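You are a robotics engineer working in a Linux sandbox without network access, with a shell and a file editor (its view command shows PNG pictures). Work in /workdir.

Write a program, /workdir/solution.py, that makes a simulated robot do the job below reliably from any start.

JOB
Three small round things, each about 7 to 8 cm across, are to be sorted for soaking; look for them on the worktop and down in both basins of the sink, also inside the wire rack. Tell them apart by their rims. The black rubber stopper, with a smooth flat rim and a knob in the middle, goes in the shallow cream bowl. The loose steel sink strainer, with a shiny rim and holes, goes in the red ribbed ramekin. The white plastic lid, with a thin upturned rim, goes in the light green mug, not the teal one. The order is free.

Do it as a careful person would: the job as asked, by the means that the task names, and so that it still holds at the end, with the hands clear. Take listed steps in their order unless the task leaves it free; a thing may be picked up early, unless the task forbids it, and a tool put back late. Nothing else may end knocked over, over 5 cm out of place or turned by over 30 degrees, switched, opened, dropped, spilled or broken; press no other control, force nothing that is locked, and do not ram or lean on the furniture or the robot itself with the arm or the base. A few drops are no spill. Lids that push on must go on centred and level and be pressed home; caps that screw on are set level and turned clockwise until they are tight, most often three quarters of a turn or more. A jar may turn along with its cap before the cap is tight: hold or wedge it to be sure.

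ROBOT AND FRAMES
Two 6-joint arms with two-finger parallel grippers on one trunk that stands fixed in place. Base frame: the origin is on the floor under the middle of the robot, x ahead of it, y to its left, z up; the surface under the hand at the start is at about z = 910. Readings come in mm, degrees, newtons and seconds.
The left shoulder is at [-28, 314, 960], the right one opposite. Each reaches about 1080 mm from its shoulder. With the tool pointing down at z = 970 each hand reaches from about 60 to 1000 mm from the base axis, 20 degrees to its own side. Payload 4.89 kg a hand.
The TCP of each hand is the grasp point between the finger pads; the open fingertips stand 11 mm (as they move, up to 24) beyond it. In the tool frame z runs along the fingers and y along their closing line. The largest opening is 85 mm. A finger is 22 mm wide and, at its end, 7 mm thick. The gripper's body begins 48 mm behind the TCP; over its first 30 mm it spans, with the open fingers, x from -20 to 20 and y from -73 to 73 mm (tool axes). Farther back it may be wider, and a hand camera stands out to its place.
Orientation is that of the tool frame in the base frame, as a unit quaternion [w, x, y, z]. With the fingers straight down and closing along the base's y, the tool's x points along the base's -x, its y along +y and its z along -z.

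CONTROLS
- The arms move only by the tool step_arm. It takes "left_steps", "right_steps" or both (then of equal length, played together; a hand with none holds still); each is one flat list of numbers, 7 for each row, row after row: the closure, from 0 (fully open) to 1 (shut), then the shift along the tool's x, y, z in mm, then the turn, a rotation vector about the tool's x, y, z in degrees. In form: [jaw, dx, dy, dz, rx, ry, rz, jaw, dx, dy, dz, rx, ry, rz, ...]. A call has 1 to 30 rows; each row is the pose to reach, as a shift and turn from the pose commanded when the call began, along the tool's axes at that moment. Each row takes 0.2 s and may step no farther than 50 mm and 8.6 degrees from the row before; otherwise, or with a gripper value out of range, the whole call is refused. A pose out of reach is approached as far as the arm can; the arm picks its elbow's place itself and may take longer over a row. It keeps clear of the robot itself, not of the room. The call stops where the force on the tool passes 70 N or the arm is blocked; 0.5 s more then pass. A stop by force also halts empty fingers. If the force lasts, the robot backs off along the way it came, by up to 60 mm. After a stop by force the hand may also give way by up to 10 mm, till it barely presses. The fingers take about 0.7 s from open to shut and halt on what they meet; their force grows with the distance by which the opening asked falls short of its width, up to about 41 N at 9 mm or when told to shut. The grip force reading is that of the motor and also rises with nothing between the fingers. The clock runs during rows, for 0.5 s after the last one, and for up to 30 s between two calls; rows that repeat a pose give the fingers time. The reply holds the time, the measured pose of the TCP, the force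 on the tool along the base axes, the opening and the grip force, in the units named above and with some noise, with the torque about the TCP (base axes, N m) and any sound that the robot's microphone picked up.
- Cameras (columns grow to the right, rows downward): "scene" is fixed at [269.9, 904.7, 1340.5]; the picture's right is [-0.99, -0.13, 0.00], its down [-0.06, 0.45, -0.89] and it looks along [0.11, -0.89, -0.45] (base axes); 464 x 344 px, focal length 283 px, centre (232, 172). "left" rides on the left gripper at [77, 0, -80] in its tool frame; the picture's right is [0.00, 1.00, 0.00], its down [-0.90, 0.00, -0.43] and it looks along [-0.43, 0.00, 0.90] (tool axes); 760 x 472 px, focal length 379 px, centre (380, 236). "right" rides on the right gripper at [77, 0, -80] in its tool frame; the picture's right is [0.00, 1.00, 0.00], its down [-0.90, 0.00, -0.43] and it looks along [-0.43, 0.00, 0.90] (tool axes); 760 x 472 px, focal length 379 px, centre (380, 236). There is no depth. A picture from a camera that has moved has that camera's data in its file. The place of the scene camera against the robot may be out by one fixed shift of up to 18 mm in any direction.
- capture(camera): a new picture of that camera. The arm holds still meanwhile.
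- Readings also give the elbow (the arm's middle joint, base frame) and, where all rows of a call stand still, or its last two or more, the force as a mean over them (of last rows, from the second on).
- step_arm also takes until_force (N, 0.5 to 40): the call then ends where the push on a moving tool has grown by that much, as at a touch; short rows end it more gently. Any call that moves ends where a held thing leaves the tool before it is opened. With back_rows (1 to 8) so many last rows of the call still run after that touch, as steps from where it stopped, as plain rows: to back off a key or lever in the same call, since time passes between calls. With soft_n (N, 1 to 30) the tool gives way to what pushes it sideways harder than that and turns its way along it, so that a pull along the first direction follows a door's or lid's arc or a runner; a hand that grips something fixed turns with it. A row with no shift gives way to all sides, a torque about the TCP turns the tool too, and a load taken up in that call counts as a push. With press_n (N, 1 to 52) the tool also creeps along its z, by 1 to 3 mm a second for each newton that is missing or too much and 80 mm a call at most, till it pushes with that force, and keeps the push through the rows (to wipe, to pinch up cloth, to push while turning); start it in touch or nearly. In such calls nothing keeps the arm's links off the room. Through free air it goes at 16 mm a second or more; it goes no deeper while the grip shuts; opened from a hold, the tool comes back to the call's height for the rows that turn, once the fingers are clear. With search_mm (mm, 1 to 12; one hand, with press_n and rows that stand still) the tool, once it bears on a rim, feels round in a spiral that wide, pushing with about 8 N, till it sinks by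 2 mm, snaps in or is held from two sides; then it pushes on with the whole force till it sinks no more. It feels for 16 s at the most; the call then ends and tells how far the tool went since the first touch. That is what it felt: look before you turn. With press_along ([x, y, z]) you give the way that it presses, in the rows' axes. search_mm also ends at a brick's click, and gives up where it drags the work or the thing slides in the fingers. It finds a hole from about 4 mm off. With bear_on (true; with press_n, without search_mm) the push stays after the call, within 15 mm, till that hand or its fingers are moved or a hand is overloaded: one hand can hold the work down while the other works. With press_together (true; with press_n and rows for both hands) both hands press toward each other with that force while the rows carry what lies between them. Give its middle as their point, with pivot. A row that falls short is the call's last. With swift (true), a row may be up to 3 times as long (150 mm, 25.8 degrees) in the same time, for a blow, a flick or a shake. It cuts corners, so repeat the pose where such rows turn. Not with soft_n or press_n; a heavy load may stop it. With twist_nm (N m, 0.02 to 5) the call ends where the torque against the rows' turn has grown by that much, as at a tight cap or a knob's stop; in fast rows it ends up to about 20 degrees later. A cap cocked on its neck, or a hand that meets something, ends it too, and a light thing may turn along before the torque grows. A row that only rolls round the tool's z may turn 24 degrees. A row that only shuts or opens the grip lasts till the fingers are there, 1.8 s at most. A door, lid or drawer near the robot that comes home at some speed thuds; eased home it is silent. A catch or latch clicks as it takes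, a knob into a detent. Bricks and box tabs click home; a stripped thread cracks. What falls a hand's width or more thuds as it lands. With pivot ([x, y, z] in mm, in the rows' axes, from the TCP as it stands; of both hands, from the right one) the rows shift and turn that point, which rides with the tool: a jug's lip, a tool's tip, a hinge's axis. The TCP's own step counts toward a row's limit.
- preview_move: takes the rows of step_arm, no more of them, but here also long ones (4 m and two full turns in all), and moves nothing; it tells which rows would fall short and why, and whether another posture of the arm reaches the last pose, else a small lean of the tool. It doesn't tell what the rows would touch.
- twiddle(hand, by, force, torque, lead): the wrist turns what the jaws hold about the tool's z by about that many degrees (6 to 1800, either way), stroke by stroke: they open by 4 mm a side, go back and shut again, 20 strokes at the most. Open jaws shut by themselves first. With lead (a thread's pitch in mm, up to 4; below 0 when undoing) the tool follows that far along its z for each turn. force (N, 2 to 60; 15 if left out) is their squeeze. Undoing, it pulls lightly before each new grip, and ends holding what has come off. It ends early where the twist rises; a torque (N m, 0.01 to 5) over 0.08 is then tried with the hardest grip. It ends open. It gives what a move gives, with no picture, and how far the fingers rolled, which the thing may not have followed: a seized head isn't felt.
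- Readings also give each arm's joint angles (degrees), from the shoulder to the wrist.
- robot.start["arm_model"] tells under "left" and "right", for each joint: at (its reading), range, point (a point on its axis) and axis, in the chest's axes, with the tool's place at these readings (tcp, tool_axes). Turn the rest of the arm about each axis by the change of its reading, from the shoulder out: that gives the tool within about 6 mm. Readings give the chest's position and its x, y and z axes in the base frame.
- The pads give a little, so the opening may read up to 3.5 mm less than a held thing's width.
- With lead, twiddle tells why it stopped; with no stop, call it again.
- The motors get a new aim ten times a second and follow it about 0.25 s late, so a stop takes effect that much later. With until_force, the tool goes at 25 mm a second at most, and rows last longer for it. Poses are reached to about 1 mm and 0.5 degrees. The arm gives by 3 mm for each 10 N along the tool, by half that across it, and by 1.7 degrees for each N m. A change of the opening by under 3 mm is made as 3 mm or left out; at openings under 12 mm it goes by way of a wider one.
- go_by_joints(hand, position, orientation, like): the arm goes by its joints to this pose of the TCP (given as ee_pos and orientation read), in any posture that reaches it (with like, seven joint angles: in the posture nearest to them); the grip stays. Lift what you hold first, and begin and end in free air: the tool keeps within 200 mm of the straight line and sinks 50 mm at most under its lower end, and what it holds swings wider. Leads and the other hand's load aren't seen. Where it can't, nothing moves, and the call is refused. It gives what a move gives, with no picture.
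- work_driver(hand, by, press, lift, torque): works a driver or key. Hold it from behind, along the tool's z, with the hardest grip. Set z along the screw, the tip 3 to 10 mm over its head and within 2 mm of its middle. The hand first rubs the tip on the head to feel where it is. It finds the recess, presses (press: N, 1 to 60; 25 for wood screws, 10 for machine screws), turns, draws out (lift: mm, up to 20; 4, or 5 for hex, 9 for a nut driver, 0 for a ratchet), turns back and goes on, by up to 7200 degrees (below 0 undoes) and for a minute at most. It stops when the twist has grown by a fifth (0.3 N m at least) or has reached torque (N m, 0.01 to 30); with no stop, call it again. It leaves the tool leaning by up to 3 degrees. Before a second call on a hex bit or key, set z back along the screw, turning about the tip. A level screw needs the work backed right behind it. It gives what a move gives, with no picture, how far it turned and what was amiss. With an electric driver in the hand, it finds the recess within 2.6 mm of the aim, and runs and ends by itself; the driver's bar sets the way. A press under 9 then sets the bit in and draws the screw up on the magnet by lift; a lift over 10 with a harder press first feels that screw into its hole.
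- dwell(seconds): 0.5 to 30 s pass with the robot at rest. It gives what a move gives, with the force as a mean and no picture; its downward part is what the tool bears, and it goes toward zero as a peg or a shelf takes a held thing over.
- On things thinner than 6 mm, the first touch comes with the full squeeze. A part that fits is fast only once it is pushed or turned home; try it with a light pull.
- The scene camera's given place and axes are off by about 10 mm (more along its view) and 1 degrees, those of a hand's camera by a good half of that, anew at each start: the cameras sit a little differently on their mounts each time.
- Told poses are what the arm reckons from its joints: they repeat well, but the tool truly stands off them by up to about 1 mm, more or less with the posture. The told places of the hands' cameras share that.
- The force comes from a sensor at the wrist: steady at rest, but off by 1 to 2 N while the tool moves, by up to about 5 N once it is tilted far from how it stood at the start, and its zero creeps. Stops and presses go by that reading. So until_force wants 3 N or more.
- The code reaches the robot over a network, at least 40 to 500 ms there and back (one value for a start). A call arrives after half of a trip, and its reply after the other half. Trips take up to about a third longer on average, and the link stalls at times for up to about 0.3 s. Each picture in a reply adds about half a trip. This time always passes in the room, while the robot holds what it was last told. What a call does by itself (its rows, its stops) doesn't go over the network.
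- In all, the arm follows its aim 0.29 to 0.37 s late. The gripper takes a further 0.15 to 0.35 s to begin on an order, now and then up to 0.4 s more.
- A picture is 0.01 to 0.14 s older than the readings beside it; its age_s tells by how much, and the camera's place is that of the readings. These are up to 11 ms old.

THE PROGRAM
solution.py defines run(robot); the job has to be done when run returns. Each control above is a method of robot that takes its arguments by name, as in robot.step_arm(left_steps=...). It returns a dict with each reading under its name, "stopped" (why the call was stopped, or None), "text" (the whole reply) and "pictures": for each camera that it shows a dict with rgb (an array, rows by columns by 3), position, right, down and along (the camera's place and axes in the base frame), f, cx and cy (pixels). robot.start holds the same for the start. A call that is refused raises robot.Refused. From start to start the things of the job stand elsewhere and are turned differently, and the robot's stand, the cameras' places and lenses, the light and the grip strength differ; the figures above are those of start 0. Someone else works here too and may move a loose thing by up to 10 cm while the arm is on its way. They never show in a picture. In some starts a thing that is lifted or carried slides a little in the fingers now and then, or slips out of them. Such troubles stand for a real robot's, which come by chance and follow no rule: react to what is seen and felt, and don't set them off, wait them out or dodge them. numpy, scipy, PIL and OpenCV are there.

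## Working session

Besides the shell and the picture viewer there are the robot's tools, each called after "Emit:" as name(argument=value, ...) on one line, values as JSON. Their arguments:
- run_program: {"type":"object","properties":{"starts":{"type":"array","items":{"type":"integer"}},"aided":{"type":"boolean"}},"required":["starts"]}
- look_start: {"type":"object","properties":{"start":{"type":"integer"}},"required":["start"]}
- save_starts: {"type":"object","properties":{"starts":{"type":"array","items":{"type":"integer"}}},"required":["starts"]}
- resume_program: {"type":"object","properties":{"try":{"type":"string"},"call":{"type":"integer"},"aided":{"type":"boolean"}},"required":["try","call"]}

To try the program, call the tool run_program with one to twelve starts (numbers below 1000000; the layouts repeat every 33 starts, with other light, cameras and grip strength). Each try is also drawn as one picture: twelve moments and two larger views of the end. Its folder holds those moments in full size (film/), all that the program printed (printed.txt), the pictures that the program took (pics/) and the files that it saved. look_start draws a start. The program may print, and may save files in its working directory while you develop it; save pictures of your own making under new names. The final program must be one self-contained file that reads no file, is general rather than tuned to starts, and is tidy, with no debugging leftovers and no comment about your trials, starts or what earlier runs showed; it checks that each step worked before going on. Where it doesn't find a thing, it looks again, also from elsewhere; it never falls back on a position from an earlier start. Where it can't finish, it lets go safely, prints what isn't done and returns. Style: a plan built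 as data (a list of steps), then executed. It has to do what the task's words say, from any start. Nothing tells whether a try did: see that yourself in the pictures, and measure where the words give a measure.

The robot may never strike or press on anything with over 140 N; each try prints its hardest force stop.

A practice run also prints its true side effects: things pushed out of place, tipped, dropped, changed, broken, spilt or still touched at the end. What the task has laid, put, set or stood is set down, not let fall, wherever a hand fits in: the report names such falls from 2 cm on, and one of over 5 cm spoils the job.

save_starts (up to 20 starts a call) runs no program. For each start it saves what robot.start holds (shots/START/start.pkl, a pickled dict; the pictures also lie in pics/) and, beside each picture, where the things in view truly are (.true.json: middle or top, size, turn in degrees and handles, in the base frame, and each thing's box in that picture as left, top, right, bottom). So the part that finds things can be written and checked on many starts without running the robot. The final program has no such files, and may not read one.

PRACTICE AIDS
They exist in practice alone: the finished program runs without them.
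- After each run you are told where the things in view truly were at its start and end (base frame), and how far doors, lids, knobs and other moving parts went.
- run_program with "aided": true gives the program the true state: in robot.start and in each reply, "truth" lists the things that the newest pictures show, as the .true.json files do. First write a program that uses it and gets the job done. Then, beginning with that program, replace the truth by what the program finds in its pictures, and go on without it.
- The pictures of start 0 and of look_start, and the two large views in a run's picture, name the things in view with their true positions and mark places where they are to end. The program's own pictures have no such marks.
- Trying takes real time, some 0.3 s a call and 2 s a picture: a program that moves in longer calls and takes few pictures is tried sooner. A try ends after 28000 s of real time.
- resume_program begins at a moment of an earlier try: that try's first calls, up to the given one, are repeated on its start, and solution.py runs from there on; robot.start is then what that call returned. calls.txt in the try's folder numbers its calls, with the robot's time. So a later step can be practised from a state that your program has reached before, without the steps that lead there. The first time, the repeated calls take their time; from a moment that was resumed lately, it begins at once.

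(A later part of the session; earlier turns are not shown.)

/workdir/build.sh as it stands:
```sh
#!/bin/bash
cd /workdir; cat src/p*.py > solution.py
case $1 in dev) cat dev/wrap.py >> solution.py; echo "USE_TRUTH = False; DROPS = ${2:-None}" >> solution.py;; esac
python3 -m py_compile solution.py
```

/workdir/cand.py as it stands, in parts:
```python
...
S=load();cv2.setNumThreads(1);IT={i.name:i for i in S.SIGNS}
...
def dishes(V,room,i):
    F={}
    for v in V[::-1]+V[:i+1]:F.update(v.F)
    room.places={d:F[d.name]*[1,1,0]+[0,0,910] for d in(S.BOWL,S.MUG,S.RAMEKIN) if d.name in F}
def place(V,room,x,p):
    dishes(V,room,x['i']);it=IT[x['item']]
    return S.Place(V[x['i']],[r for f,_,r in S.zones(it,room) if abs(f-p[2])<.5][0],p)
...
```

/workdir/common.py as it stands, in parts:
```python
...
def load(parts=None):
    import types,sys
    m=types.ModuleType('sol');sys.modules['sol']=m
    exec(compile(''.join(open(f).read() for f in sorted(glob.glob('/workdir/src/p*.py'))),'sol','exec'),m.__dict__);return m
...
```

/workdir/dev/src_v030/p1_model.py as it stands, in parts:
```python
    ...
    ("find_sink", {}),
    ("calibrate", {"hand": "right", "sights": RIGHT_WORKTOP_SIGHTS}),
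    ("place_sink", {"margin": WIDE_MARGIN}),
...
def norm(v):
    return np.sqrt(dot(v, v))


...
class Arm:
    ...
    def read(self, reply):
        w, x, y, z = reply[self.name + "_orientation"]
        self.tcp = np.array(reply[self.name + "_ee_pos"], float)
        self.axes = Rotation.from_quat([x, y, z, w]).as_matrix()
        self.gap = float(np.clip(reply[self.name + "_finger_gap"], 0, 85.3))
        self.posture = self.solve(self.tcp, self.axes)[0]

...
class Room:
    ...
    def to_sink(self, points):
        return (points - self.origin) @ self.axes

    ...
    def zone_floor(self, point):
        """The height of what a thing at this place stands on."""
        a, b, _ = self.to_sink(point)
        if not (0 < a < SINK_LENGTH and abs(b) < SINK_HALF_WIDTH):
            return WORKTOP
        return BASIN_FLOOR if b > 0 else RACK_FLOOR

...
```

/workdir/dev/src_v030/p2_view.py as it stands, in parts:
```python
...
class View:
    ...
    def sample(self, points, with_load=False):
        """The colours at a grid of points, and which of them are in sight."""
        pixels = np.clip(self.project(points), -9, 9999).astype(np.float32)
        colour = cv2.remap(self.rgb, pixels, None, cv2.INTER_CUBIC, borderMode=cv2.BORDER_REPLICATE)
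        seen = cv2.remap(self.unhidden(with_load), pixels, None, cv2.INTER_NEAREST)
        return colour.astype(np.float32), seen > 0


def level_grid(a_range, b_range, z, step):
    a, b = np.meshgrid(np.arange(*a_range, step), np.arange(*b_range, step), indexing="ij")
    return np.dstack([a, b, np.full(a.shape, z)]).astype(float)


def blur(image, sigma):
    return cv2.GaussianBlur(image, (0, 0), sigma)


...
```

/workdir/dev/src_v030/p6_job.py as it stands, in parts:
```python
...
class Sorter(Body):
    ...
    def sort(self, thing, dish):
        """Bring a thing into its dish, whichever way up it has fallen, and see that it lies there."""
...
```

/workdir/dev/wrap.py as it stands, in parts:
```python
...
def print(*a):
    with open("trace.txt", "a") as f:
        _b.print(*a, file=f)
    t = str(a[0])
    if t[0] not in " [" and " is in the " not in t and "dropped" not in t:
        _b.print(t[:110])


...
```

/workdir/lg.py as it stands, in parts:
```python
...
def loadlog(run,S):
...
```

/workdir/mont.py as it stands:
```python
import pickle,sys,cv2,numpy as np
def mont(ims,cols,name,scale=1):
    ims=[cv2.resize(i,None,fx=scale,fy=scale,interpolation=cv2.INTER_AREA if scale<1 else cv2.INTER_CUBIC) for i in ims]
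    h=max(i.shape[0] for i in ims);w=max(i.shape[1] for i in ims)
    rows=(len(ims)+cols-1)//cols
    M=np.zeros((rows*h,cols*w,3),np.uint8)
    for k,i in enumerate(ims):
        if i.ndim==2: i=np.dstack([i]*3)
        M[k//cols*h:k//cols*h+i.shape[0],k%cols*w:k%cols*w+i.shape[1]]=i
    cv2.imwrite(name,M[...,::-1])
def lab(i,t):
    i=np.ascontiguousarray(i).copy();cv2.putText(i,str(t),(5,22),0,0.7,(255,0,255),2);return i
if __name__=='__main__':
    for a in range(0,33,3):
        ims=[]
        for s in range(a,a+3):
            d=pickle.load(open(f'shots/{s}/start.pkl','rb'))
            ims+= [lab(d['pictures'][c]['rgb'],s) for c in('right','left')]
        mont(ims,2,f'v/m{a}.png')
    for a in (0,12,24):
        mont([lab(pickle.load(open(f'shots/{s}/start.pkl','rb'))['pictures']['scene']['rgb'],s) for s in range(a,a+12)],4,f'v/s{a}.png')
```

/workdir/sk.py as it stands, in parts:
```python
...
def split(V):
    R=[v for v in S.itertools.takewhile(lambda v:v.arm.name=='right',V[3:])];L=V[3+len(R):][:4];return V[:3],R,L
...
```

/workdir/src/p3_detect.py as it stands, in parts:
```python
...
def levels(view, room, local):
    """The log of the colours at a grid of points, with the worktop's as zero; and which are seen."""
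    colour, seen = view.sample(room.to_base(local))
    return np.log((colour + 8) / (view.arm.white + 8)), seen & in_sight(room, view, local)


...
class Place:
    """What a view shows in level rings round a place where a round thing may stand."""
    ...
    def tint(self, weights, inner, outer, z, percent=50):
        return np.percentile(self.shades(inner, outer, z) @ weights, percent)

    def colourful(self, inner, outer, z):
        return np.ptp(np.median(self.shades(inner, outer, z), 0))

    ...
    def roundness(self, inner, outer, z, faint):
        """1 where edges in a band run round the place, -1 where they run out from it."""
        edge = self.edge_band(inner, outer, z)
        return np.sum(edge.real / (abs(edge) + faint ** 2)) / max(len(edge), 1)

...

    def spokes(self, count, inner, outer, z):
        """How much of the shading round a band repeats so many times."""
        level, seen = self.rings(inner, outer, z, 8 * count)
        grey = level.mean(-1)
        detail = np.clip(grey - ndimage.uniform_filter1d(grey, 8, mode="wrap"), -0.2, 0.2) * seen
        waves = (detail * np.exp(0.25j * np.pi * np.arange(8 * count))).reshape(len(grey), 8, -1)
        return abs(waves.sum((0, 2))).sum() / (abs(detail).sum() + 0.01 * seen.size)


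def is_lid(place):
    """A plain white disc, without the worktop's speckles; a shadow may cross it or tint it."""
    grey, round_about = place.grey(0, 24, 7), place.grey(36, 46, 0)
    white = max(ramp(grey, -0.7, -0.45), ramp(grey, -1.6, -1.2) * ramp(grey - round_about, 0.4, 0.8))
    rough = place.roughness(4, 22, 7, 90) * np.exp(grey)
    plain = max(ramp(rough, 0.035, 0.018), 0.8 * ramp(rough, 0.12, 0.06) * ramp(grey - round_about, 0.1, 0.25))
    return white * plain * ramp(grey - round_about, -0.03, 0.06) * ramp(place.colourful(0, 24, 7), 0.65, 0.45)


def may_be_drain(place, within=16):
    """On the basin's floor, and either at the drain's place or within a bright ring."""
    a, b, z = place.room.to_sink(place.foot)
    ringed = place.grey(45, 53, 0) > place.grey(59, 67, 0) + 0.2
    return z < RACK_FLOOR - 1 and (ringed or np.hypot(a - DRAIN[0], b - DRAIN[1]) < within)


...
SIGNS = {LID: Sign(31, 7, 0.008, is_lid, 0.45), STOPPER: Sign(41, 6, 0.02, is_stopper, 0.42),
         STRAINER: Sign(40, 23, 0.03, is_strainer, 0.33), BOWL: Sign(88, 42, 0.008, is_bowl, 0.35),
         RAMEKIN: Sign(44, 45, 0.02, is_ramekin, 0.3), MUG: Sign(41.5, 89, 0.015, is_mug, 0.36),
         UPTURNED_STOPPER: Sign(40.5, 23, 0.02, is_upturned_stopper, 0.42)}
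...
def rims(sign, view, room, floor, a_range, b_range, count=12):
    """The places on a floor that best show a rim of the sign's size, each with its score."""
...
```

View /workdir/v/a.png

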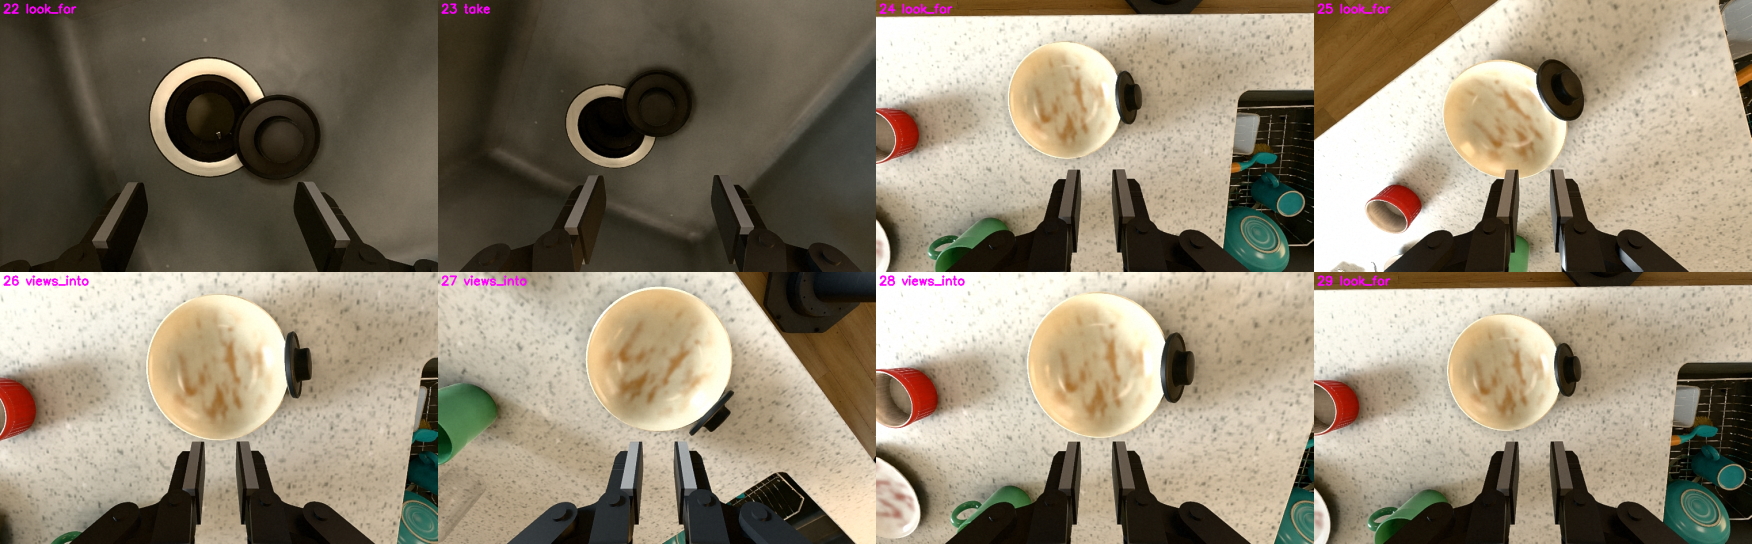

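```bash
cd /workdir && cat /tmp/bash_jobs.1000/ba8707a328e1/stdout; cat > lidq.py <<'EOF'
import pickle,glob,numpy as np,cv2
from mont import *
O=[o for f in sorted(glob.glob('cache/lp_*.pk')) for o in pickle.load(open(f,'rb'))]
R=np.hypot(*np.mgrid[-60:61,-60:61]);blur=lambda x,s:cv2.GaussianBlur(x,(0,0),s)
for o in O:o['vis']=o['seen'][R<33].mean()
O=[o for o in O if o['l'] or o['s']>.28]
ramp=lambda v,a,b:np.clip((v-a)/(b-a),0,1)
A=lambda k:np.array([o[k] for o in O])
def sheet(idx,txt=None,cols=14):
    mont([lab(np.ascontiguousarray(np.clip(np.exp(O[i]['lev'].astype(np.float32))*190-8,0,255).astype(np.uint8)*(0.4+0.6*O[i]['seen'][...,None])).astype(np.uint8),txt(i) if txt else '') for i in idx],cols,'v/a.png',1)
if __name__=='__main__':
    l,s,grey,rnd,vis,dist=map(A,'l s grey round vis dist'.split())
    white=np.maximum(ramp(grey,-.7,-.45),ramp(grey,-1.6,-1.2)*ramp(grey-rnd,.4,.8))
    sc=np.nan_to_num(s*white*ramp(grey-rnd,-.03,.06)*ramp(A('col'),.65,.45))
    print(len(O),(l==1).sum(),(l==2).sum(),[(t,(sc[l==0]>t).sum()) for t in(.3,.35,.4,.45,.5,.6)])
    F=[i for i in np.argsort(-sc) if l[i]==0][:84];sheet(F,lambda i:f'{sc[i]:.2f}')
EOF
python3 lidq.py
```

```text
10820 825.8899149894714
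6855 960 777 [(0.3, np.int64(765)), (0.35, np.int64(184)), (0.4, np.int64(58)), (0.45, np.int64(26)), (0.5, np.int64(6)), (0.6, np.int64(0))]
```

View /workdir/v/a.png

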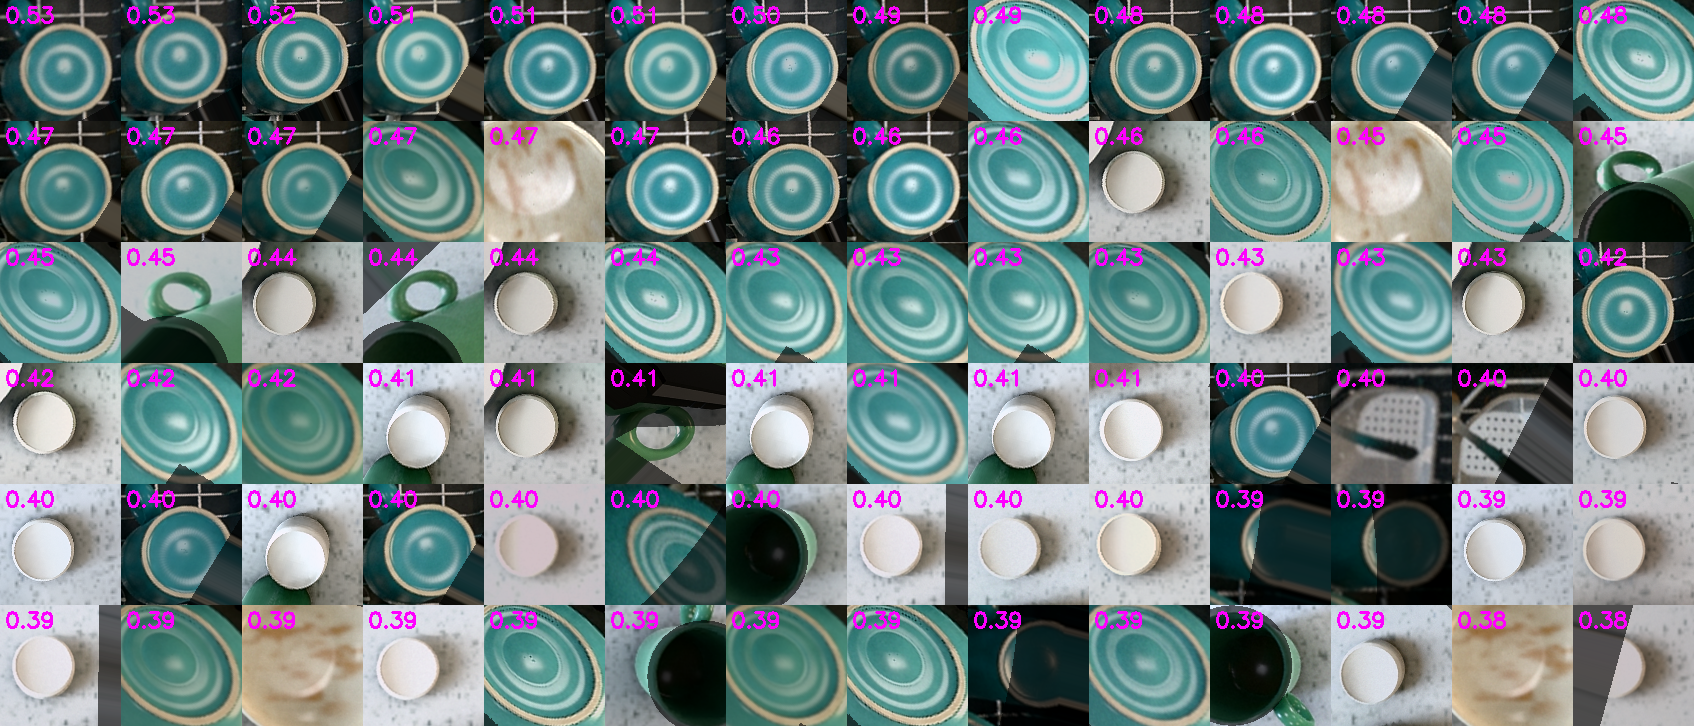

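```bash
cd /workdir && cat > lidr.py <<'EOF'
from lidq import *
np.set_printoptions(precision=3,suppress=True,linewidth=200)
def F(o):
    L=o['lev'].astype(np.float32);m=o['seen'];a=(R<=24)&m;b=(R<=21)&m
    if not b.any():return [np.nan]*7
    g=L.mean(-1);lin=np.exp(g)
    dog=abs(blur(lin,.8)-blur(lin,2.5));gy,gx=np.gradient(blur(lin,.8));e=(gy+1j*gx)**2
    lam=np.sqrt(np.maximum(blur(abs(e),2.5)-np.hypot(blur(e.real,2.5),blur(e.imag,2.5)),0))
    Lb=blur(L,1);p=np.ptp(Lb,axis=-1);w=(Lb[...,0]-Lb[...,2])[a]
    return [np.percentile(p[a],85),np.percentile((Lb[...,1]-Lb[...,0])[a],85),np.percentile(dog[b],90),np.percentile(lam[b],80),np.percentile(w,90)-np.percentile(w,10),o['rough']*np.exp(o['grey']),np.percentile(dog[b],50)]
X=np.array([F(o) for o in O]);pickle.dump(X,open('lidr.pkl','wb'))
l,s,grey,rnd,vis,dist=map(A,'l s grey round vis dist'.split())
dup=np.array([o['t'] is not None and np.linalg.norm(o['p']-o['t'])<60 for o in O])
white=np.maximum(ramp(grey,-.7,-.45),ramp(grey,-1.6,-1.2)*ramp(grey-rnd,.4,.8))
sc=np.nan_to_num(s*white*ramp(grey-rnd,-.03,.06)*ramp(A('col'),.65,.45))
T=(l==1)&(vis>.9)&(s>.45);Fa=(l==0)&~dup&(sc>.33)
print(T.sum(),Fa.sum())
for j,n in enumerate('col85 cyan85 dog90 lam80 warmspread rough dog50'.split()):print(f'{n:10}',np.nanpercentile(X[T,j],[0,5,50,95,99,100]),np.nanpercentile(X[Fa,j],[0,5,25,50,95]))
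print('d',np.percentile((grey-rnd)[T],[0,1,5,50]),'grey',np.percentile(grey[T],[0,1,5,50]))
EOF
python3 lidr.py
```

```text
688 229
col85      [0.014 0.039 0.086 0.239 0.321 0.35 ] [0.017 0.031 0.106 0.279 0.926]
cyan85     [-0.136 -0.079 -0.008  0.036  0.063  0.071] [-0.135 -0.068  0.016  0.191  0.863]
dog90      [0.001 0.002 0.005 0.009 0.011 0.045] [0.003 0.011 0.029 0.058 0.16 ]
lam80      [0.001 0.001 0.003 0.006 0.006 0.013] [0.002 0.004 0.01  0.018 0.086]
warmspread [0.002 0.02  0.097 0.163 0.195 0.204] [0.01  0.026 0.05  0.142 0.719]
rough      [0.001 0.004 0.01  0.02  0.027 0.031] [0.004 0.011 0.041 0.065 0.284]
dog50      [0.    0.001 0.002 0.004 0.004 0.005] [0.001 0.003 0.009 0.019 0.052]
d [0.006 0.022 0.043 0.156] grey [-0.459 -0.392 -0.238  0.101]
```

```bash
cd /workdir && cat > lids.py <<'EOF'
from lidq import *
np.set_printoptions(precision=2,suppress=True,linewidth=200)
X=pickle.load(open('lidr.pkl','rb'));col85,cy,dog90,lam,ws,rough,dog50=X.T
l,s,grey,rnd,vis,dist,col,run,kind=map(A,'l s grey round vis dist col run kind'.split());d=grey-rnd
dup=np.array([o['t'] is not None and np.linalg.norm(o['p']-o['t'])<45 for o in O])
white=np.maximum(ramp(grey,-.7,-.45),ramp(grey,-1.6,-1.2)*ramp(d,.4,.8));br=ramp(d,-.03,.06)
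T=(l==1)&(vis>.9)&(dist<560);Fa=(l==0)&~dup
def rep(name,sc):
    sc=np.nan_to_num(sc);sv=np.isin(kind,['calibrate','survey'])
    best=sorted((round(float(max(sc[(run==r)&(l==1)&sv],default=0)),2),str(r)) for r in set(run))
    print(name,'true<.45',(sc[T]<.45).sum(),'of',T.sum(),'false top',np.sort(sc[Fa])[::-1][[0,1,2,5,10,30]],'>.225',(sc[Fa]>.225).sum(),best[:6]);return sc
old=np.maximum(ramp(rough,.035,.018),.8*ramp(rough,.12,.06)*ramp(d,.1,.25))
rep('old',s*white*br*old*ramp(col,.65,.45))
rep('dog50',s*white*br*ramp(dog50,.012,.006)*ramp(col,.65,.45))
rep('dog50+col85',s*white*br*ramp(dog50,.012,.006)*ramp(col85,.65,.45))
rep('dog90',s*white*br*ramp(dog90,.03,.014)*ramp(col,.65,.45))
rep('lam',s*white*br*ramp(lam,.018,.008)*ramp(col,.65,.45))
rep('dog50,br',s*white*ramp(d,-.06,.03)*ramp(dog50,.012,.006)*ramp(col,.65,.45))
sc=rep('dog50,br2',s*white*ramp(d,-.04,.04)*ramp(dog50,.01,.005)*ramp(col,.65,.45))
F=[i for i in np.argsort(-sc) if Fa[i]][:42]+[i for i in np.argsort(sc/s) if T[i] and s[i]>.4][:14]+[i for i in np.argsort(sc) if T[i]][:140:10]
sheet(F,lambda i:f'{sc[i]:.2f} {s[i]:.2f}')
EOF
python3 lids.py
```

```text
old true<.45 130 of 750 false top [0.38 0.37 0.37 0.36 0.35 0.33] >.225 441 [(0.37, '027_start4010'), (0.43, '039_start6054'), (0.45, '014_start17'), (0.45, '015_start17'), (0.46, '012_start17'), (0.52, '013_start21')]
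dog50 true<.45 122 of 750 false top [0.38 0.37 0.37 0.36 0.35 0.33] >.225 383 [(0.37, '027_start4010'), (0.45, '014_start17'), (0.45, '015_start17'), (0.46, '012_start17'), (0.52, '013_start21'), (0.54, '039_start6062')]
dog50+col85 true<.45 122 of 750 false top [0.38 0.37 0.37 0.36 0.35 0.33] >.225 371 [(0.37, '027_start4010'), (0.45, '014_start17'), (0.45, '015_start17'), (0.46, '012_start17'), (0.52, '013_start21'), (0.54, '039_start6062')]
dog90 true<.45 122 of 750 false top [0.36 0.36 0.36 0.36 0.35 0.32] >.225 236 [(0.37, '027_start4010'), (0.45, '014_start17'), (0.45, '015_start17'), (0.46, '012_start17'), (0.52, '013_start21'), (0.54, '039_start6062')]
lam true<.45 122 of 750 false top [0.4  0.39 0.38 0.38 0.36 0.34] >.225 367 [(0.37, '027_start4010'), (0.45, '014_start17'), (0.45, '015_start17'), (0.46, '012_start17'), (0.52, '013_start21'), (0.54, '039_start6062')]
dog50,br true<.45 100 of 750 false top [0.41 0.38 0.37 0.36 0.35 0.33] >.225 418 [(0.47, '014_start17'), (0.48, '015_start17'), (0.49, '012_start17'), (0.54, '039_start6062'), (0.56, '027_start4010'), (0.57, '027_start4016')]
dog50,br2 true<.45 108 of 750 false top [0.38 0.37 0.36 0.35 0.35 0.33] >.225 328 [(0.47, '014_start17'), (0.48, '015_start17'), (0.49, '012_start17'), (0.49, '027_start4010'), (0.54, '039_start6062'), (0.57, '027_start4016')]
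```

View /workdir/v/a.png

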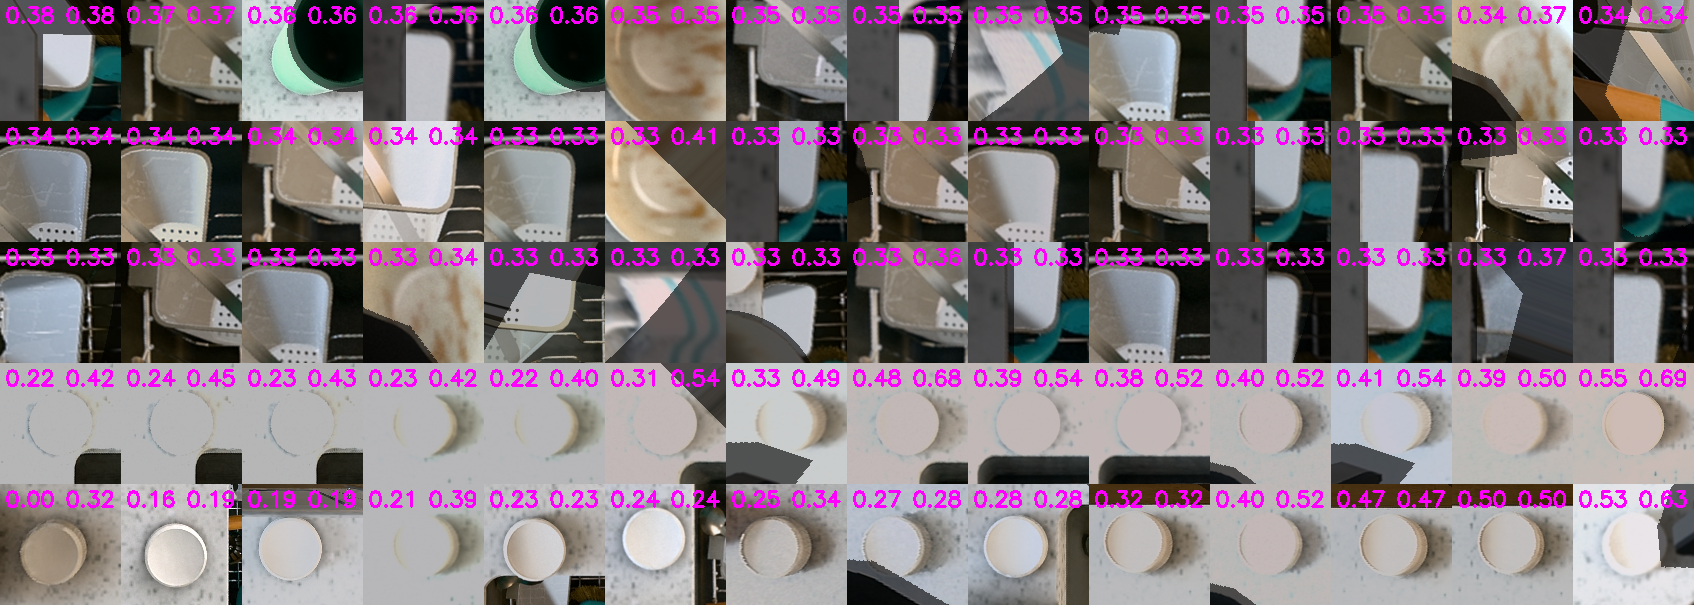

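```bash
cd /workdir && python3 - <<'EOF'
s=open('lids.py').read()
s=s[:s.index("old=np")]+'''
for p in (dog50,dog90):
  pl=ramp(dog50,.01,.005) if p is dog50 else ramp(dog90,.04,.015)
  c=ramp(col,.65,.45)
  rep('A',s*ramp(grey,-1.6,-1.2)*ramp(d,-.07,0)*pl*c)
  rep('B',s*ramp(grey,-1.6,-1.2)*ramp(d+.3*np.minimum(grey+.4,0),-.07,0)*pl*c)
  rep('C',s*ramp(grey+d,-1.0,-.6)*ramp(d,-.07,0)*pl*c)
sc=rep('C',s*ramp(grey+d,-1.0,-.6)*ramp(d,-.07,0)*ramp(dog50,.01,.005)*c)
F=[i for i in np.argsort(-sc) if Fa[i]][:42]+[i for i in np.argsort(sc/s) if l[i]==1 and vis[i]>.5 and s[i]>.3][:14]+[i for i in np.argsort(sc/s) if l[i]==2 and s[i]>.45][:14]
sheet(F,lambda i:f'{sc[i]:.2f} {s[i]:.2f}')
print([(round(grey[i],2),round(d[i],2)) for i in F[42:]])
'''
open('lids.py','w').write(s)
EOF
python3 lids.py | sed 's/np.float32//g;s/np.float64//g'
```

```text
A true<.45 98 of 750 false top [0.45 0.4  0.38 0.37 0.36 0.34] >.225 421 [(0.47, '014_start17'), (0.48, '015_start17'), (0.49, '012_start17'), (0.54, '039_start6062'), (0.57, '027_start4010'), (0.57, '027_start4016')]
B true<.45 98 of 750 false top [0.4  0.38 0.37 0.36 0.36 0.34] >.225 407 [(0.47, '014_start17'), (0.48, '015_start17'), (0.49, '012_start17'), (0.54, '039_start6062'), (0.57, '027_start4010'), (0.57, '027_start4016')]
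C true<.45 98 of 750 false top [0.4  0.38 0.37 0.36 0.36 0.34] >.225 408 [(0.47, '014_start17'), (0.48, '015_start17'), (0.49, '012_start17'), (0.54, '039_start6062'), (0.57, '027_start4010'), (0.57, '027_start4016')]
A true<.45 98 of 750 false top [0.42 0.4  0.4  0.37 0.36 0.33] >.225 387 [(0.47, '014_start17'), (0.48, '015_start17'), (0.49, '012_start17'), (0.54, '039_start6062'), (0.57, '027_start4010'), (0.57, '027_start4016')]
B true<.45 98 of 750 false top [0.42 0.4  0.4  0.37 0.36 0.33] >.225 379 [(0.47, '014_start17'), (0.48, '015_start17'), (0.49, '012_start17'), (0.54, '039_start6062'), (0.57, '027_start4010'), (0.57, '027_start4016')]
C true<.45 98 of 750 false top [0.42 0.4  0.4  0.37 0.36 0.33] >.225 381 [(0.47, '014_start17'), (0.48, '015_start17'), (0.49, '012_start17'), (0.54, '039_start6062'), (0.57, '027_start4010'), (0.57, '027_start4016')]
C true<.45 98 of 750 false top [0.4  0.38 0.37 0.36 0.36 0.34] >.225 408 [(0.47, '014_start17'), (0.48, '015_start17'), (0.49, '012_start17'), (0.54, '039_start6062'), (0.57, '027_start4010'), (0.57, '027_start4016')]
[((-0.5), (-0.09)), ((-0.3), (-0.06)), ((-0.29), (-0.04)), ((-0.26), (-0.03)), ((0.02), (0.13)), ((0.23), (0.17)), ((0.23), (0.15)), ((-0.46), (0.13)), ((-0.38), (0.12)), ((0.1), (0.1)), ((0.03), (0.09)), ((-0.45), (0.13)), ((0.14), (0.2)), ((0.11), (0.22)), ((-0.69), (-0.5)), ((-0.77), (-0.47)), ((-0.87), (-0.53)), ((-0.92), (-0.52)), ((-0.92), (-0.44)), ((-0.96), (-0.5)), ((-0.67), (-0.29))]
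```

View /workdir/v/a.png

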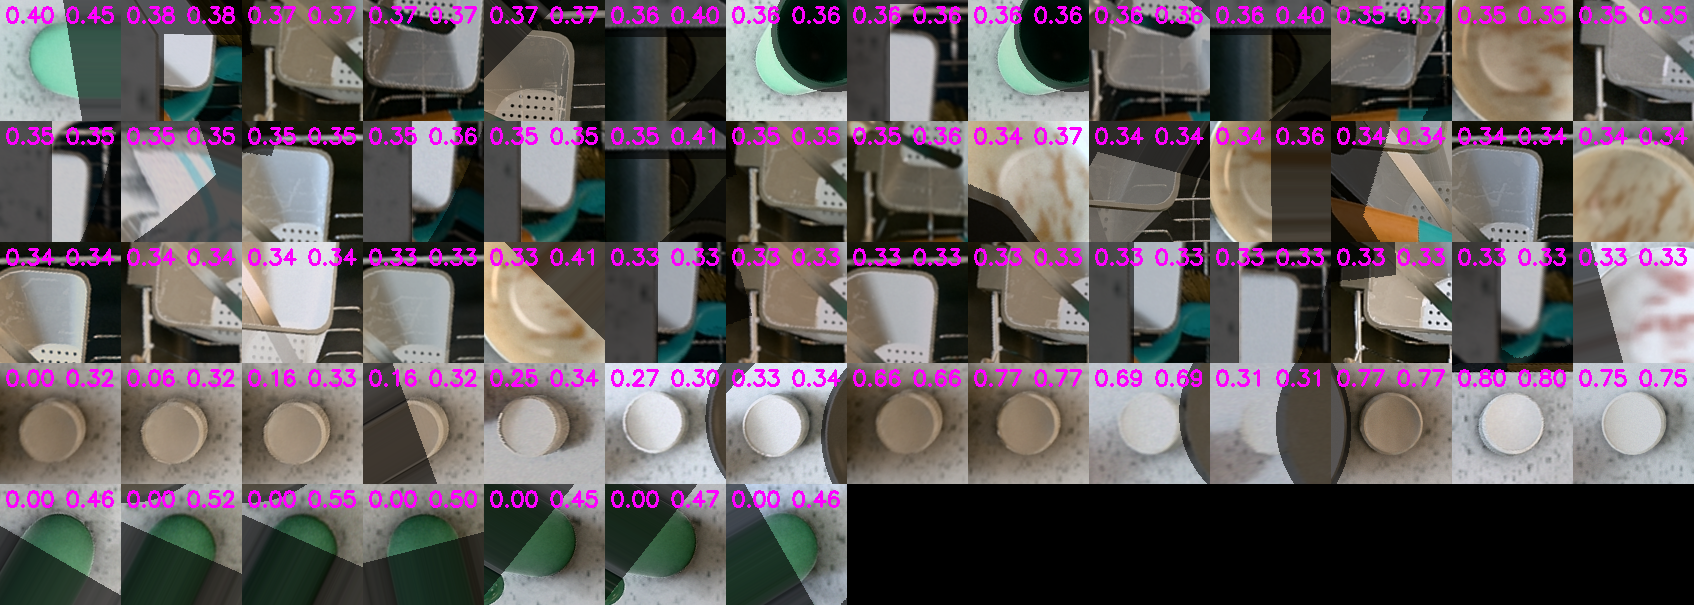

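```bash
cd /workdir && python3 - <<'EOF'
p='src/p3_detect.py';s=open(p).read()
a=s.index("def is_lid(place):");b=s.index("def may_be_drain")
s=s[:a]+'''def is_lid(place):
    """A white disc without speckles; a shadow may cross it, dim it or tint it."""
    grey = place.grey(0, 24, 7)
    contrast = grey - place.grey(36, 46, 0)
    white = ramp(grey + contrast, -1.0, -0.6) * ramp(contrast, -0.07, 0)
    return white * ramp(place.speckles(21, 7), 0.01, 0.005) * ramp(place.colourful(0, 24, 7), 0.56, 0.4)


'''+s[b:]
s=s.replace('''    def spokes(self, count, inner, outer, z):''','''    def speckles(self, radius, z):
        """How strong the fine detail within a disc is."""
        grid = level_grid((-radius - 7, radius + 8), (-radius - 7, radius + 8), z, 1)
        level, seen = levels(self.view, self.room, self.room.to_sink(self.foot) + grid)
        light, disc = np.exp(level.mean(-1)), seen & (norm(grid[..., :2]) <= radius)
        return np.median(abs(blur(light, 0.8) - blur(light, 2.5))[disc]) if disc.any() else np.nan

    def spokes(self, count, inner, outer, z):''')
open(p,'w').write(s)
EOF
./build.sh; cat ins3.py | head -30; timeout 560 python3 ev.py lid,stopper,strainer,bowl,ramekin,mug 031 039 | cut -c1-420
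```

```text
from cand import *
np.set_printoptions(precision=2,suppress=True,linewidth=200)
O=[]
for r in allruns(sys.argv[1:]):
    V,room,A,D=loadlog(r,S)
    for v in V:
        d=S.MUG;p=v.F.get(d.name)
        if p is None:continue
        e=v.camera()[0]-p
        if S.norm(e[:2])>.25*e[2]:continue
        t=v.F.get(S.LID.name);ins=(t is None and not v.hold and 'lies_in' in v.e['stack']) or t is not None and S.norm((t-p)[:2])<30 and t[2]<945
        g=S.level_grid((-36,37),(-36,37),15,1);lv,seen=S.levels(v,room,room.to_sink(p)+g);lv=S.blur(lv,1.5)
        e=e@room.axes;m=g+(e-g)*(90-15)/(e[2]-15);seen&=S.norm(m[...,:2])<36;rr=S.norm(g[...,:2])
        if seen[rr<30].mean()<.4:continue
        o=[]
        for L in (lv[...,0],lv.mean(-1)):
            X=np.where(seen&(rr<30),L,-9).astype(np.float32);best=-9
            for x,y,_ in S.circle(19,24)[:12]:
                k=cv2.line(np.zeros((41,41),np.uint8),(round(20-x),round(20-y)),(round(20+x),round(20+y)),1)
                best=max(best,cv2.erode(X,k,borderValue=-9).max())
            o+=[best,best-np.percentile(L[seen&(rr<36)],4)]
        O.append((bool(ins),r[:3]+r[9:],v.index,kind(v),np.array(o),round(seen[rr<30].mean(),1)))
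for o in sorted(O,key=lambda o:(o[0],o[4][1])):print(*o)
```

```bash
cd /workdir && (python3 ev.py lid,stopper,strainer,bowl,ramekin,mug 031 039 > ev.txt 2>&1; cut -c1-420 ev.txt)
```

```text
time 251
== plastic lid
  near 32 score [0.6  0.64 0.77 0.87] err [1.2 2.2 2.7] low [('0396118', 16, 0.6), ('0396118', 18, 0.6), ('0396054', 6, 0.63), ('0396020', 14, 0.64)]
  far 79 score [0.49 0.6  0.72 0.86] err [1.5 2.8 3.8] low [('0396062', 7, 0.49), ('0396054', 5, 0.52), ('0315009', 6, 0.53), ('0396118', 15, 0.53)]
  partnear 5 score [0.47 0.48 0.49 0.76] err [2.2 2.8 3.1] low [('0315008', 6, 0.47), ('0315007', 6, 0.48), ('0396020', 6, 0.49), ('0396092', 15, 0.75)]
  survey best [('0396062', 0.54), ('0396020', 0.64), ('0396118', 0.71), ('0315007', 0.74), ('0315009', 0.74), ('0396085', 0.75)]
  false [('0396024', 8, 0.35, 'T0.00', [96, -354, 655], 272), ('0396133', 28, 0.35, 'T0.00', [167, -189, 655], 713), ('0396085', 7, 0.34, 'T0.00', [9, -690, 918], 150), ('0315009', 8, 0.34, 'T0.00', [29, -278, 655], 549), ('0396123', 8, 0.33, 'T0.00', [29, -280, 654], 297), ('0396062', 8, 0.33, 'T0.00', [96, -354, 655], 286), ('0395011', 29, 0.33, 'T0.00', [101, -185, 655], 722)]
== sink stopper
  near 48 score [0.   0.56 0.83 0.9 ] err [1.3 1.9 2.9] low [('0396020', 23, 0), ('0396062', 24, 0), ('0396020', 30, 0.11), ('0396062', 19, 0.24)]
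  far 33 score [0.   0.18 0.78 0.93] err [1.8 2.4 3.8] low [('0396084', 10, 0), ('0315008', 10, 0.09), ('0396062', 23, 0.13), ('0396020', 29, 0.18)]
  partnear 1 score [0.73 0.73 0.73 0.73] err [1.5 1.5 1.5] low [('0395011', 20, 0.73)]
  survey best [('0396085', 0.23), ('0396133', 0.44), ('0396084', 0.49), ('0396118', 0.61), ('0396020', 0.64), ('0315011', 0.66)]
  false [('0396085', 10, 0.29, 'T0.00', [315, 137, 638], 64), ('0396020', 30, 0.28, 'T0.11', [187, -466, 917], 22), ('0396020', 23, 0.24, 'T0.00', [188, -467, 917], 22), ('0396024', 8, 0.22, 'T0.00', [399, -346, 655], 436), ('0396062', 4, 0.22, 'T0.00', [93, -190, 655], 288), ('0396123', 10, 0.21, 'T0.00', [29, 33, 637], 314), ('0315003', 14, 0.21, 'T0.00', [144, -126, 655], 439)]
== sink strainer
  near 49 score [0.   0.57 0.64 0.71] err [2.1 3.3 4.3] low [('0396118', 25, 0), ('0396118', 27, 0), ('0396024', 20, 0.55), ('0396084', 21, 0.56)]
  far 97 score [0.   0.49 0.54 0.61] err [2.2 3.7 4.6] low [('0396123', 15, 0), ('0395011', 10, 0.2), ('0315011', 10, 0.34), ('0396084', 10, 0.44)]
  partnear 1 score [0.66 0.66 0.66 0.66] err [1.3 1.3 1.3] low [('0315009', 23, 0.66)]
  survey best [('0396084', 0.53), ('0396118', 0.55), ('0396133', 0.55), ('0396085', 0.56), ('0396121', 0.57), ('0315008', 0.58)]
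  false [('0395011', 5, 0.37, 'T0.43', [306, -178, 655], 118), ('0396020', 29, 0.25, 'T0.00', [227, -233, 654], 645), ('0396092', 15, 0.23, 'T0.00', [83, -147, 655], 232), ('0315008', 14, 0.21, 'T0.00', [281, -191, 655], 103), ('0396024', 13, 0.19, 'T0.00', [129, -145, 655], 199), ('0396062', 14, 0.18, 'T0.00', [304, 29, 638], 322), ('0396123', 26, 0.18, 'T0.00', [329, -295, 654], 546)]
== cream bowl
  near 14 score [0.55 0.67 0.8  0.85] err [1.1 2.7 2.9] low [('0396123', 21, 0.55), ('0396024', 24, 0.66), ('0396062', 24, 0.69), ('0396020', 30, 0.75)]
  far 24 score [0.55 0.62 0.74 0.81] err [1.3 2.4 5.2] low [('0396133', 6, 0.55), ('0396054', 6, 0.56), ('0396121', 6, 0.59), ('0396121', 0, 0.69)]
  partnear 10 score [0.37 0.38 0.49 0.6 ] err [1.6 3.3 5.4] low [('0396123', 15, 0.37), ('0396121', 18, 0.38), ('0396133', 15, 0.42), ('0396062', 18, 0.43)]
  survey best [('0396024', 0.6), ('0396020', 0.66), ('0396123', 0.66), ('0396121', 0.69), ('0315003', 0.7), ('0396062', 0.7)]
  false [('0396118', 30, 0.33, 'T0.00', [268, -1044, 910], 442), ('0396084', 15, 0.24, 'T0.00', [266, -1024, 910], 513), ('0396024', 21, 0.23, 'T0.00', [-19, -663, 910], 289), ('0315003', 21, 0.22, 'T0.00', [-117, -718, 910], 487), ('0315009', 15, 0.19, 'T0.00', [249, -757, 910], 206), ('0315003', 15, 0.19, 'T0.19', [345, -627, 910], 28), ('0396118', 18, 0.18, 'T0.00', [422, -1076, 910], 566)]
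== red ramekin
  near 7 score [0.5  0.51 0.57 0.59] err [1.3 2.9 2.9] low [('0315007', 27, 0.5), ('0315007', 30, 0.51), ('0396092', 24, 0.55), ('0396084', 27, 0.57)]
  far 29 score [0.49 0.6  0.69 0.78] err [1.8 4.3 4.9] low [('0315008', 6, 0.49), ('0396118', 30, 0.54), ('0396123', 6, 0.59), ('0396118', 15, 0.6)]
  partnear 9 score [0.54 0.56 0.62 0.67] err [1.8 3.1 4.5] low [('0396062', 21, 0.54), ('0396133', 24, 0.57), ('0396024', 21, 0.57), ('0396118', 18, 0.61)]
  survey best [('0315008', 0.65), ('0396123', 0.66), ('0396118', 0.67), ('0315011', 0.69), ('0395011', 0.69), ('0396024', 0.71)]
  false [('0396123', 15, 0.19, 'T0.25', [83, -577, 909], 96), ('0315011', 15, 0.16, 'T0.00', [577, -1020, 910], 751), ('0395011', 27, 0.1, 'T0.00', [562, -1029, 910], 744)]
== light green mug
  near 11 score [0.61 0.68 0.75 0.79] err [1.5 2.  4.9] low [('0396121', 15, 0.61), ('0315011', 18, 0.68), ('0315003', 15, 0.69), ('0396054', 18, 0.73)]
  far 39 score [0.62 0.65 0.76 0.82] err [1.7 2.8 4.5] low [('0396133', 3, 0.62), ('0396123', 3, 0.64), ('0395011', 3, 0.64), ('0315007', 0, 0.64)]
  partnear 4 score [0.54 0.54 0.57 0.68] err [2.3 3.3 3.5] low [('0396024', 21, 0.54), ('0396118', 18, 0.56), ('0396121', 21, 0.58), ('0396085', 15, 0.73)]
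  survey best [('0396092', 0.59), ('0315007', 0.65), ('0395011', 0.67), ('0315011', 0.68), ('0396133', 0.68), ('0315003', 0.69)]
  false [('0396085', 33, 0.28, 'T0.36', [249, -839, 910], 17), ('0396133', 21, 0.26, 'T0.27', [188, -835, 910], 21), ('0315009', 15, 0.25, 'T0.00', [169, -754, 910], 98), ('0315008', 21, 0.25, 'T0.01', [235, -767, 910], 15), ('0396085', 30, 0.23, 'T0.00', [178, -771, 910], 109), ('0315007', 30, 0.23, 'T0.00', [101, -826, 910], 58), ('0315009', 24, 0.22, 'T0.00', [123, -826, 910], 122)]
== upturned sink stopper
  survey best [('0315003', 0), ('0315007', 0), ('0315008', 0), ('0315009', 0), ('0315011', 0), ('0395011', 0)]
  false [('0396092', 13, 0.77, 'T0.00', [301, 277, 638], None), ('0315003', 17, 0.73, 'T0.00', [307, 270, 638], None), ('0396062', 13, 0.72, 'T0.00', [130, 96, 638], None), ('0315009', 19, 0.71, 'T0.00', [228, 74, 638], None), ('0315009', 13, 0.7, 'T0.00', [217, 70, 638], None), ('0315003', 13, 0.68, 'T0.00', [302, 276, 638], None), ('0395011', 18, 0.65, 'T0.00', [371, 104, 638], None)]
```

```bash
cd /workdir && cat > weak.py <<'EOF'
from cand import *
np.set_printoptions(precision=2,suppress=True,linewidth=200)
R=pickle.load(open('ev.pkl','rb'));ims=[];L={}
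for it in (S.STOPPER,S.STRAINER):
  X=[x for x in R if x['item']==it.name and x['vis']>.9 and x['dist']<560 and x['ts']<S.SIGNS[it].least+.1 and x['t'][2]<912]
  for x in sorted(X,key=lambda x:x['run']):
    if x['run'] not in L:L={x['run']:loadlog(x['run'],S)}
    V,room,A,D=L[x['run']];v=V[x['i']];dishes(V,room,v.index);t=x['t']*[1,1,0]+[0,0,room.zone_floor(x['t'])]
    c=list(S.rims(S.SIGNS[it],v,room,t[2],*[(m-12,m+12) for m in room.to_sink(t)[:2]]));s,p=c[0] if c else (0,t);P=S.Place(v,room,p)
    if it is S.STOPPER:
        g=P.grey(22,38,6);m=f"g {g:.2f} d {g-P.grey(45,53,0):.2f} green {P.tint(S.GREEN,28,38,6):.2f} col {P.colourful(0,36,6):.2f} shiny {P.grey(24,36,6,85)-g:.2f} {P.grey(0,5,26,75)-g:.2f} knob {P.roundness(18,20,24,.02):.2f} drain {S.may_be_drain(P)}"
    else:m=f"slots {P.spokes(16,26,31,9):.2f} {P.spokes(16,29,34,13):.2f} pin {P.grey(0,5,28,75)-P.grey(9,17,8,70):.2f} red {P.tint(S.RED,20,38,15,75):.2f}"
    print(len(ims),x['id'],x['kind'],int(x['dist']),f"ts {x['ts']:.2f} rim {s:.2f}",m)
    im=v.sample(t+S.level_grid((-70,70),(-70,70),12,.7))[0];ims.append(lab(np.ascontiguousarray(np.clip(im*1.6,0,255).astype(np.uint8)),str(len(ims))))
mont(ims[:48],8,'v/a.png',1)
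EOF
python3 weak.py
```

```text
0 ('0315008', 10) survey 523 ts 0.09 rim 0.33 g -1.31 d -0.26 green 0.04 col 0.08 shiny 0.62 0.80 knob -0.05 drain False
1 ('0396084', 10) survey 533 ts 0.00 rim 0.18 g -1.34 d -0.09 green 0.08 col 0.10 shiny 0.67 0.65 knob 0.21 drain False
2 ('0396084', 13) survey 477 ts 0.49 rim 0.86 g -2.68 d -1.00 green 0.08 col 0.56 shiny 0.32 0.22 knob 0.39 drain False
3 ('0396085', 13) survey 471 ts 0.22 rim 0.71 g -2.28 d -0.96 green 0.14 col 0.62 shiny 0.20 0.31 knob 0.59 drain False
4 ('0396133', 13) survey 507 ts 0.44 rim 0.61 g -3.23 d -0.59 green 0.06 col 0.17 shiny 0.13 0.10 knob 0.12 drain False
5 ('0396133', 19) take 255 ts 0.50 rim 0.67 g -2.84 d -0.87 green 0.09 col 0.15 shiny 0.84 0.59 knob 0.53 drain False
6 ('0315011', 10) survey 459 ts 0.34 rim 0.51 slots 0.52 0.49 pin 0.60 red -0.02
7 ('0395011', 10) survey 460 ts 0.20 rim 0.49 slots 0.48 0.47 pin 0.54 red -0.02
8 ('0396118', 25) take 212 ts 0.00 rim 0.64 slots 0.31 0.39 pin 0.21 red 0.01
9 ('0396118', 27) take 210 ts 0.00 rim 0.64 slots 0.32 0.40 pin 0.18 red 0.01
10 ('0396123', 15) take 553 ts 0.00 rim 0.22 slots 0.42 0.41 pin -0.41 red -0.03
```

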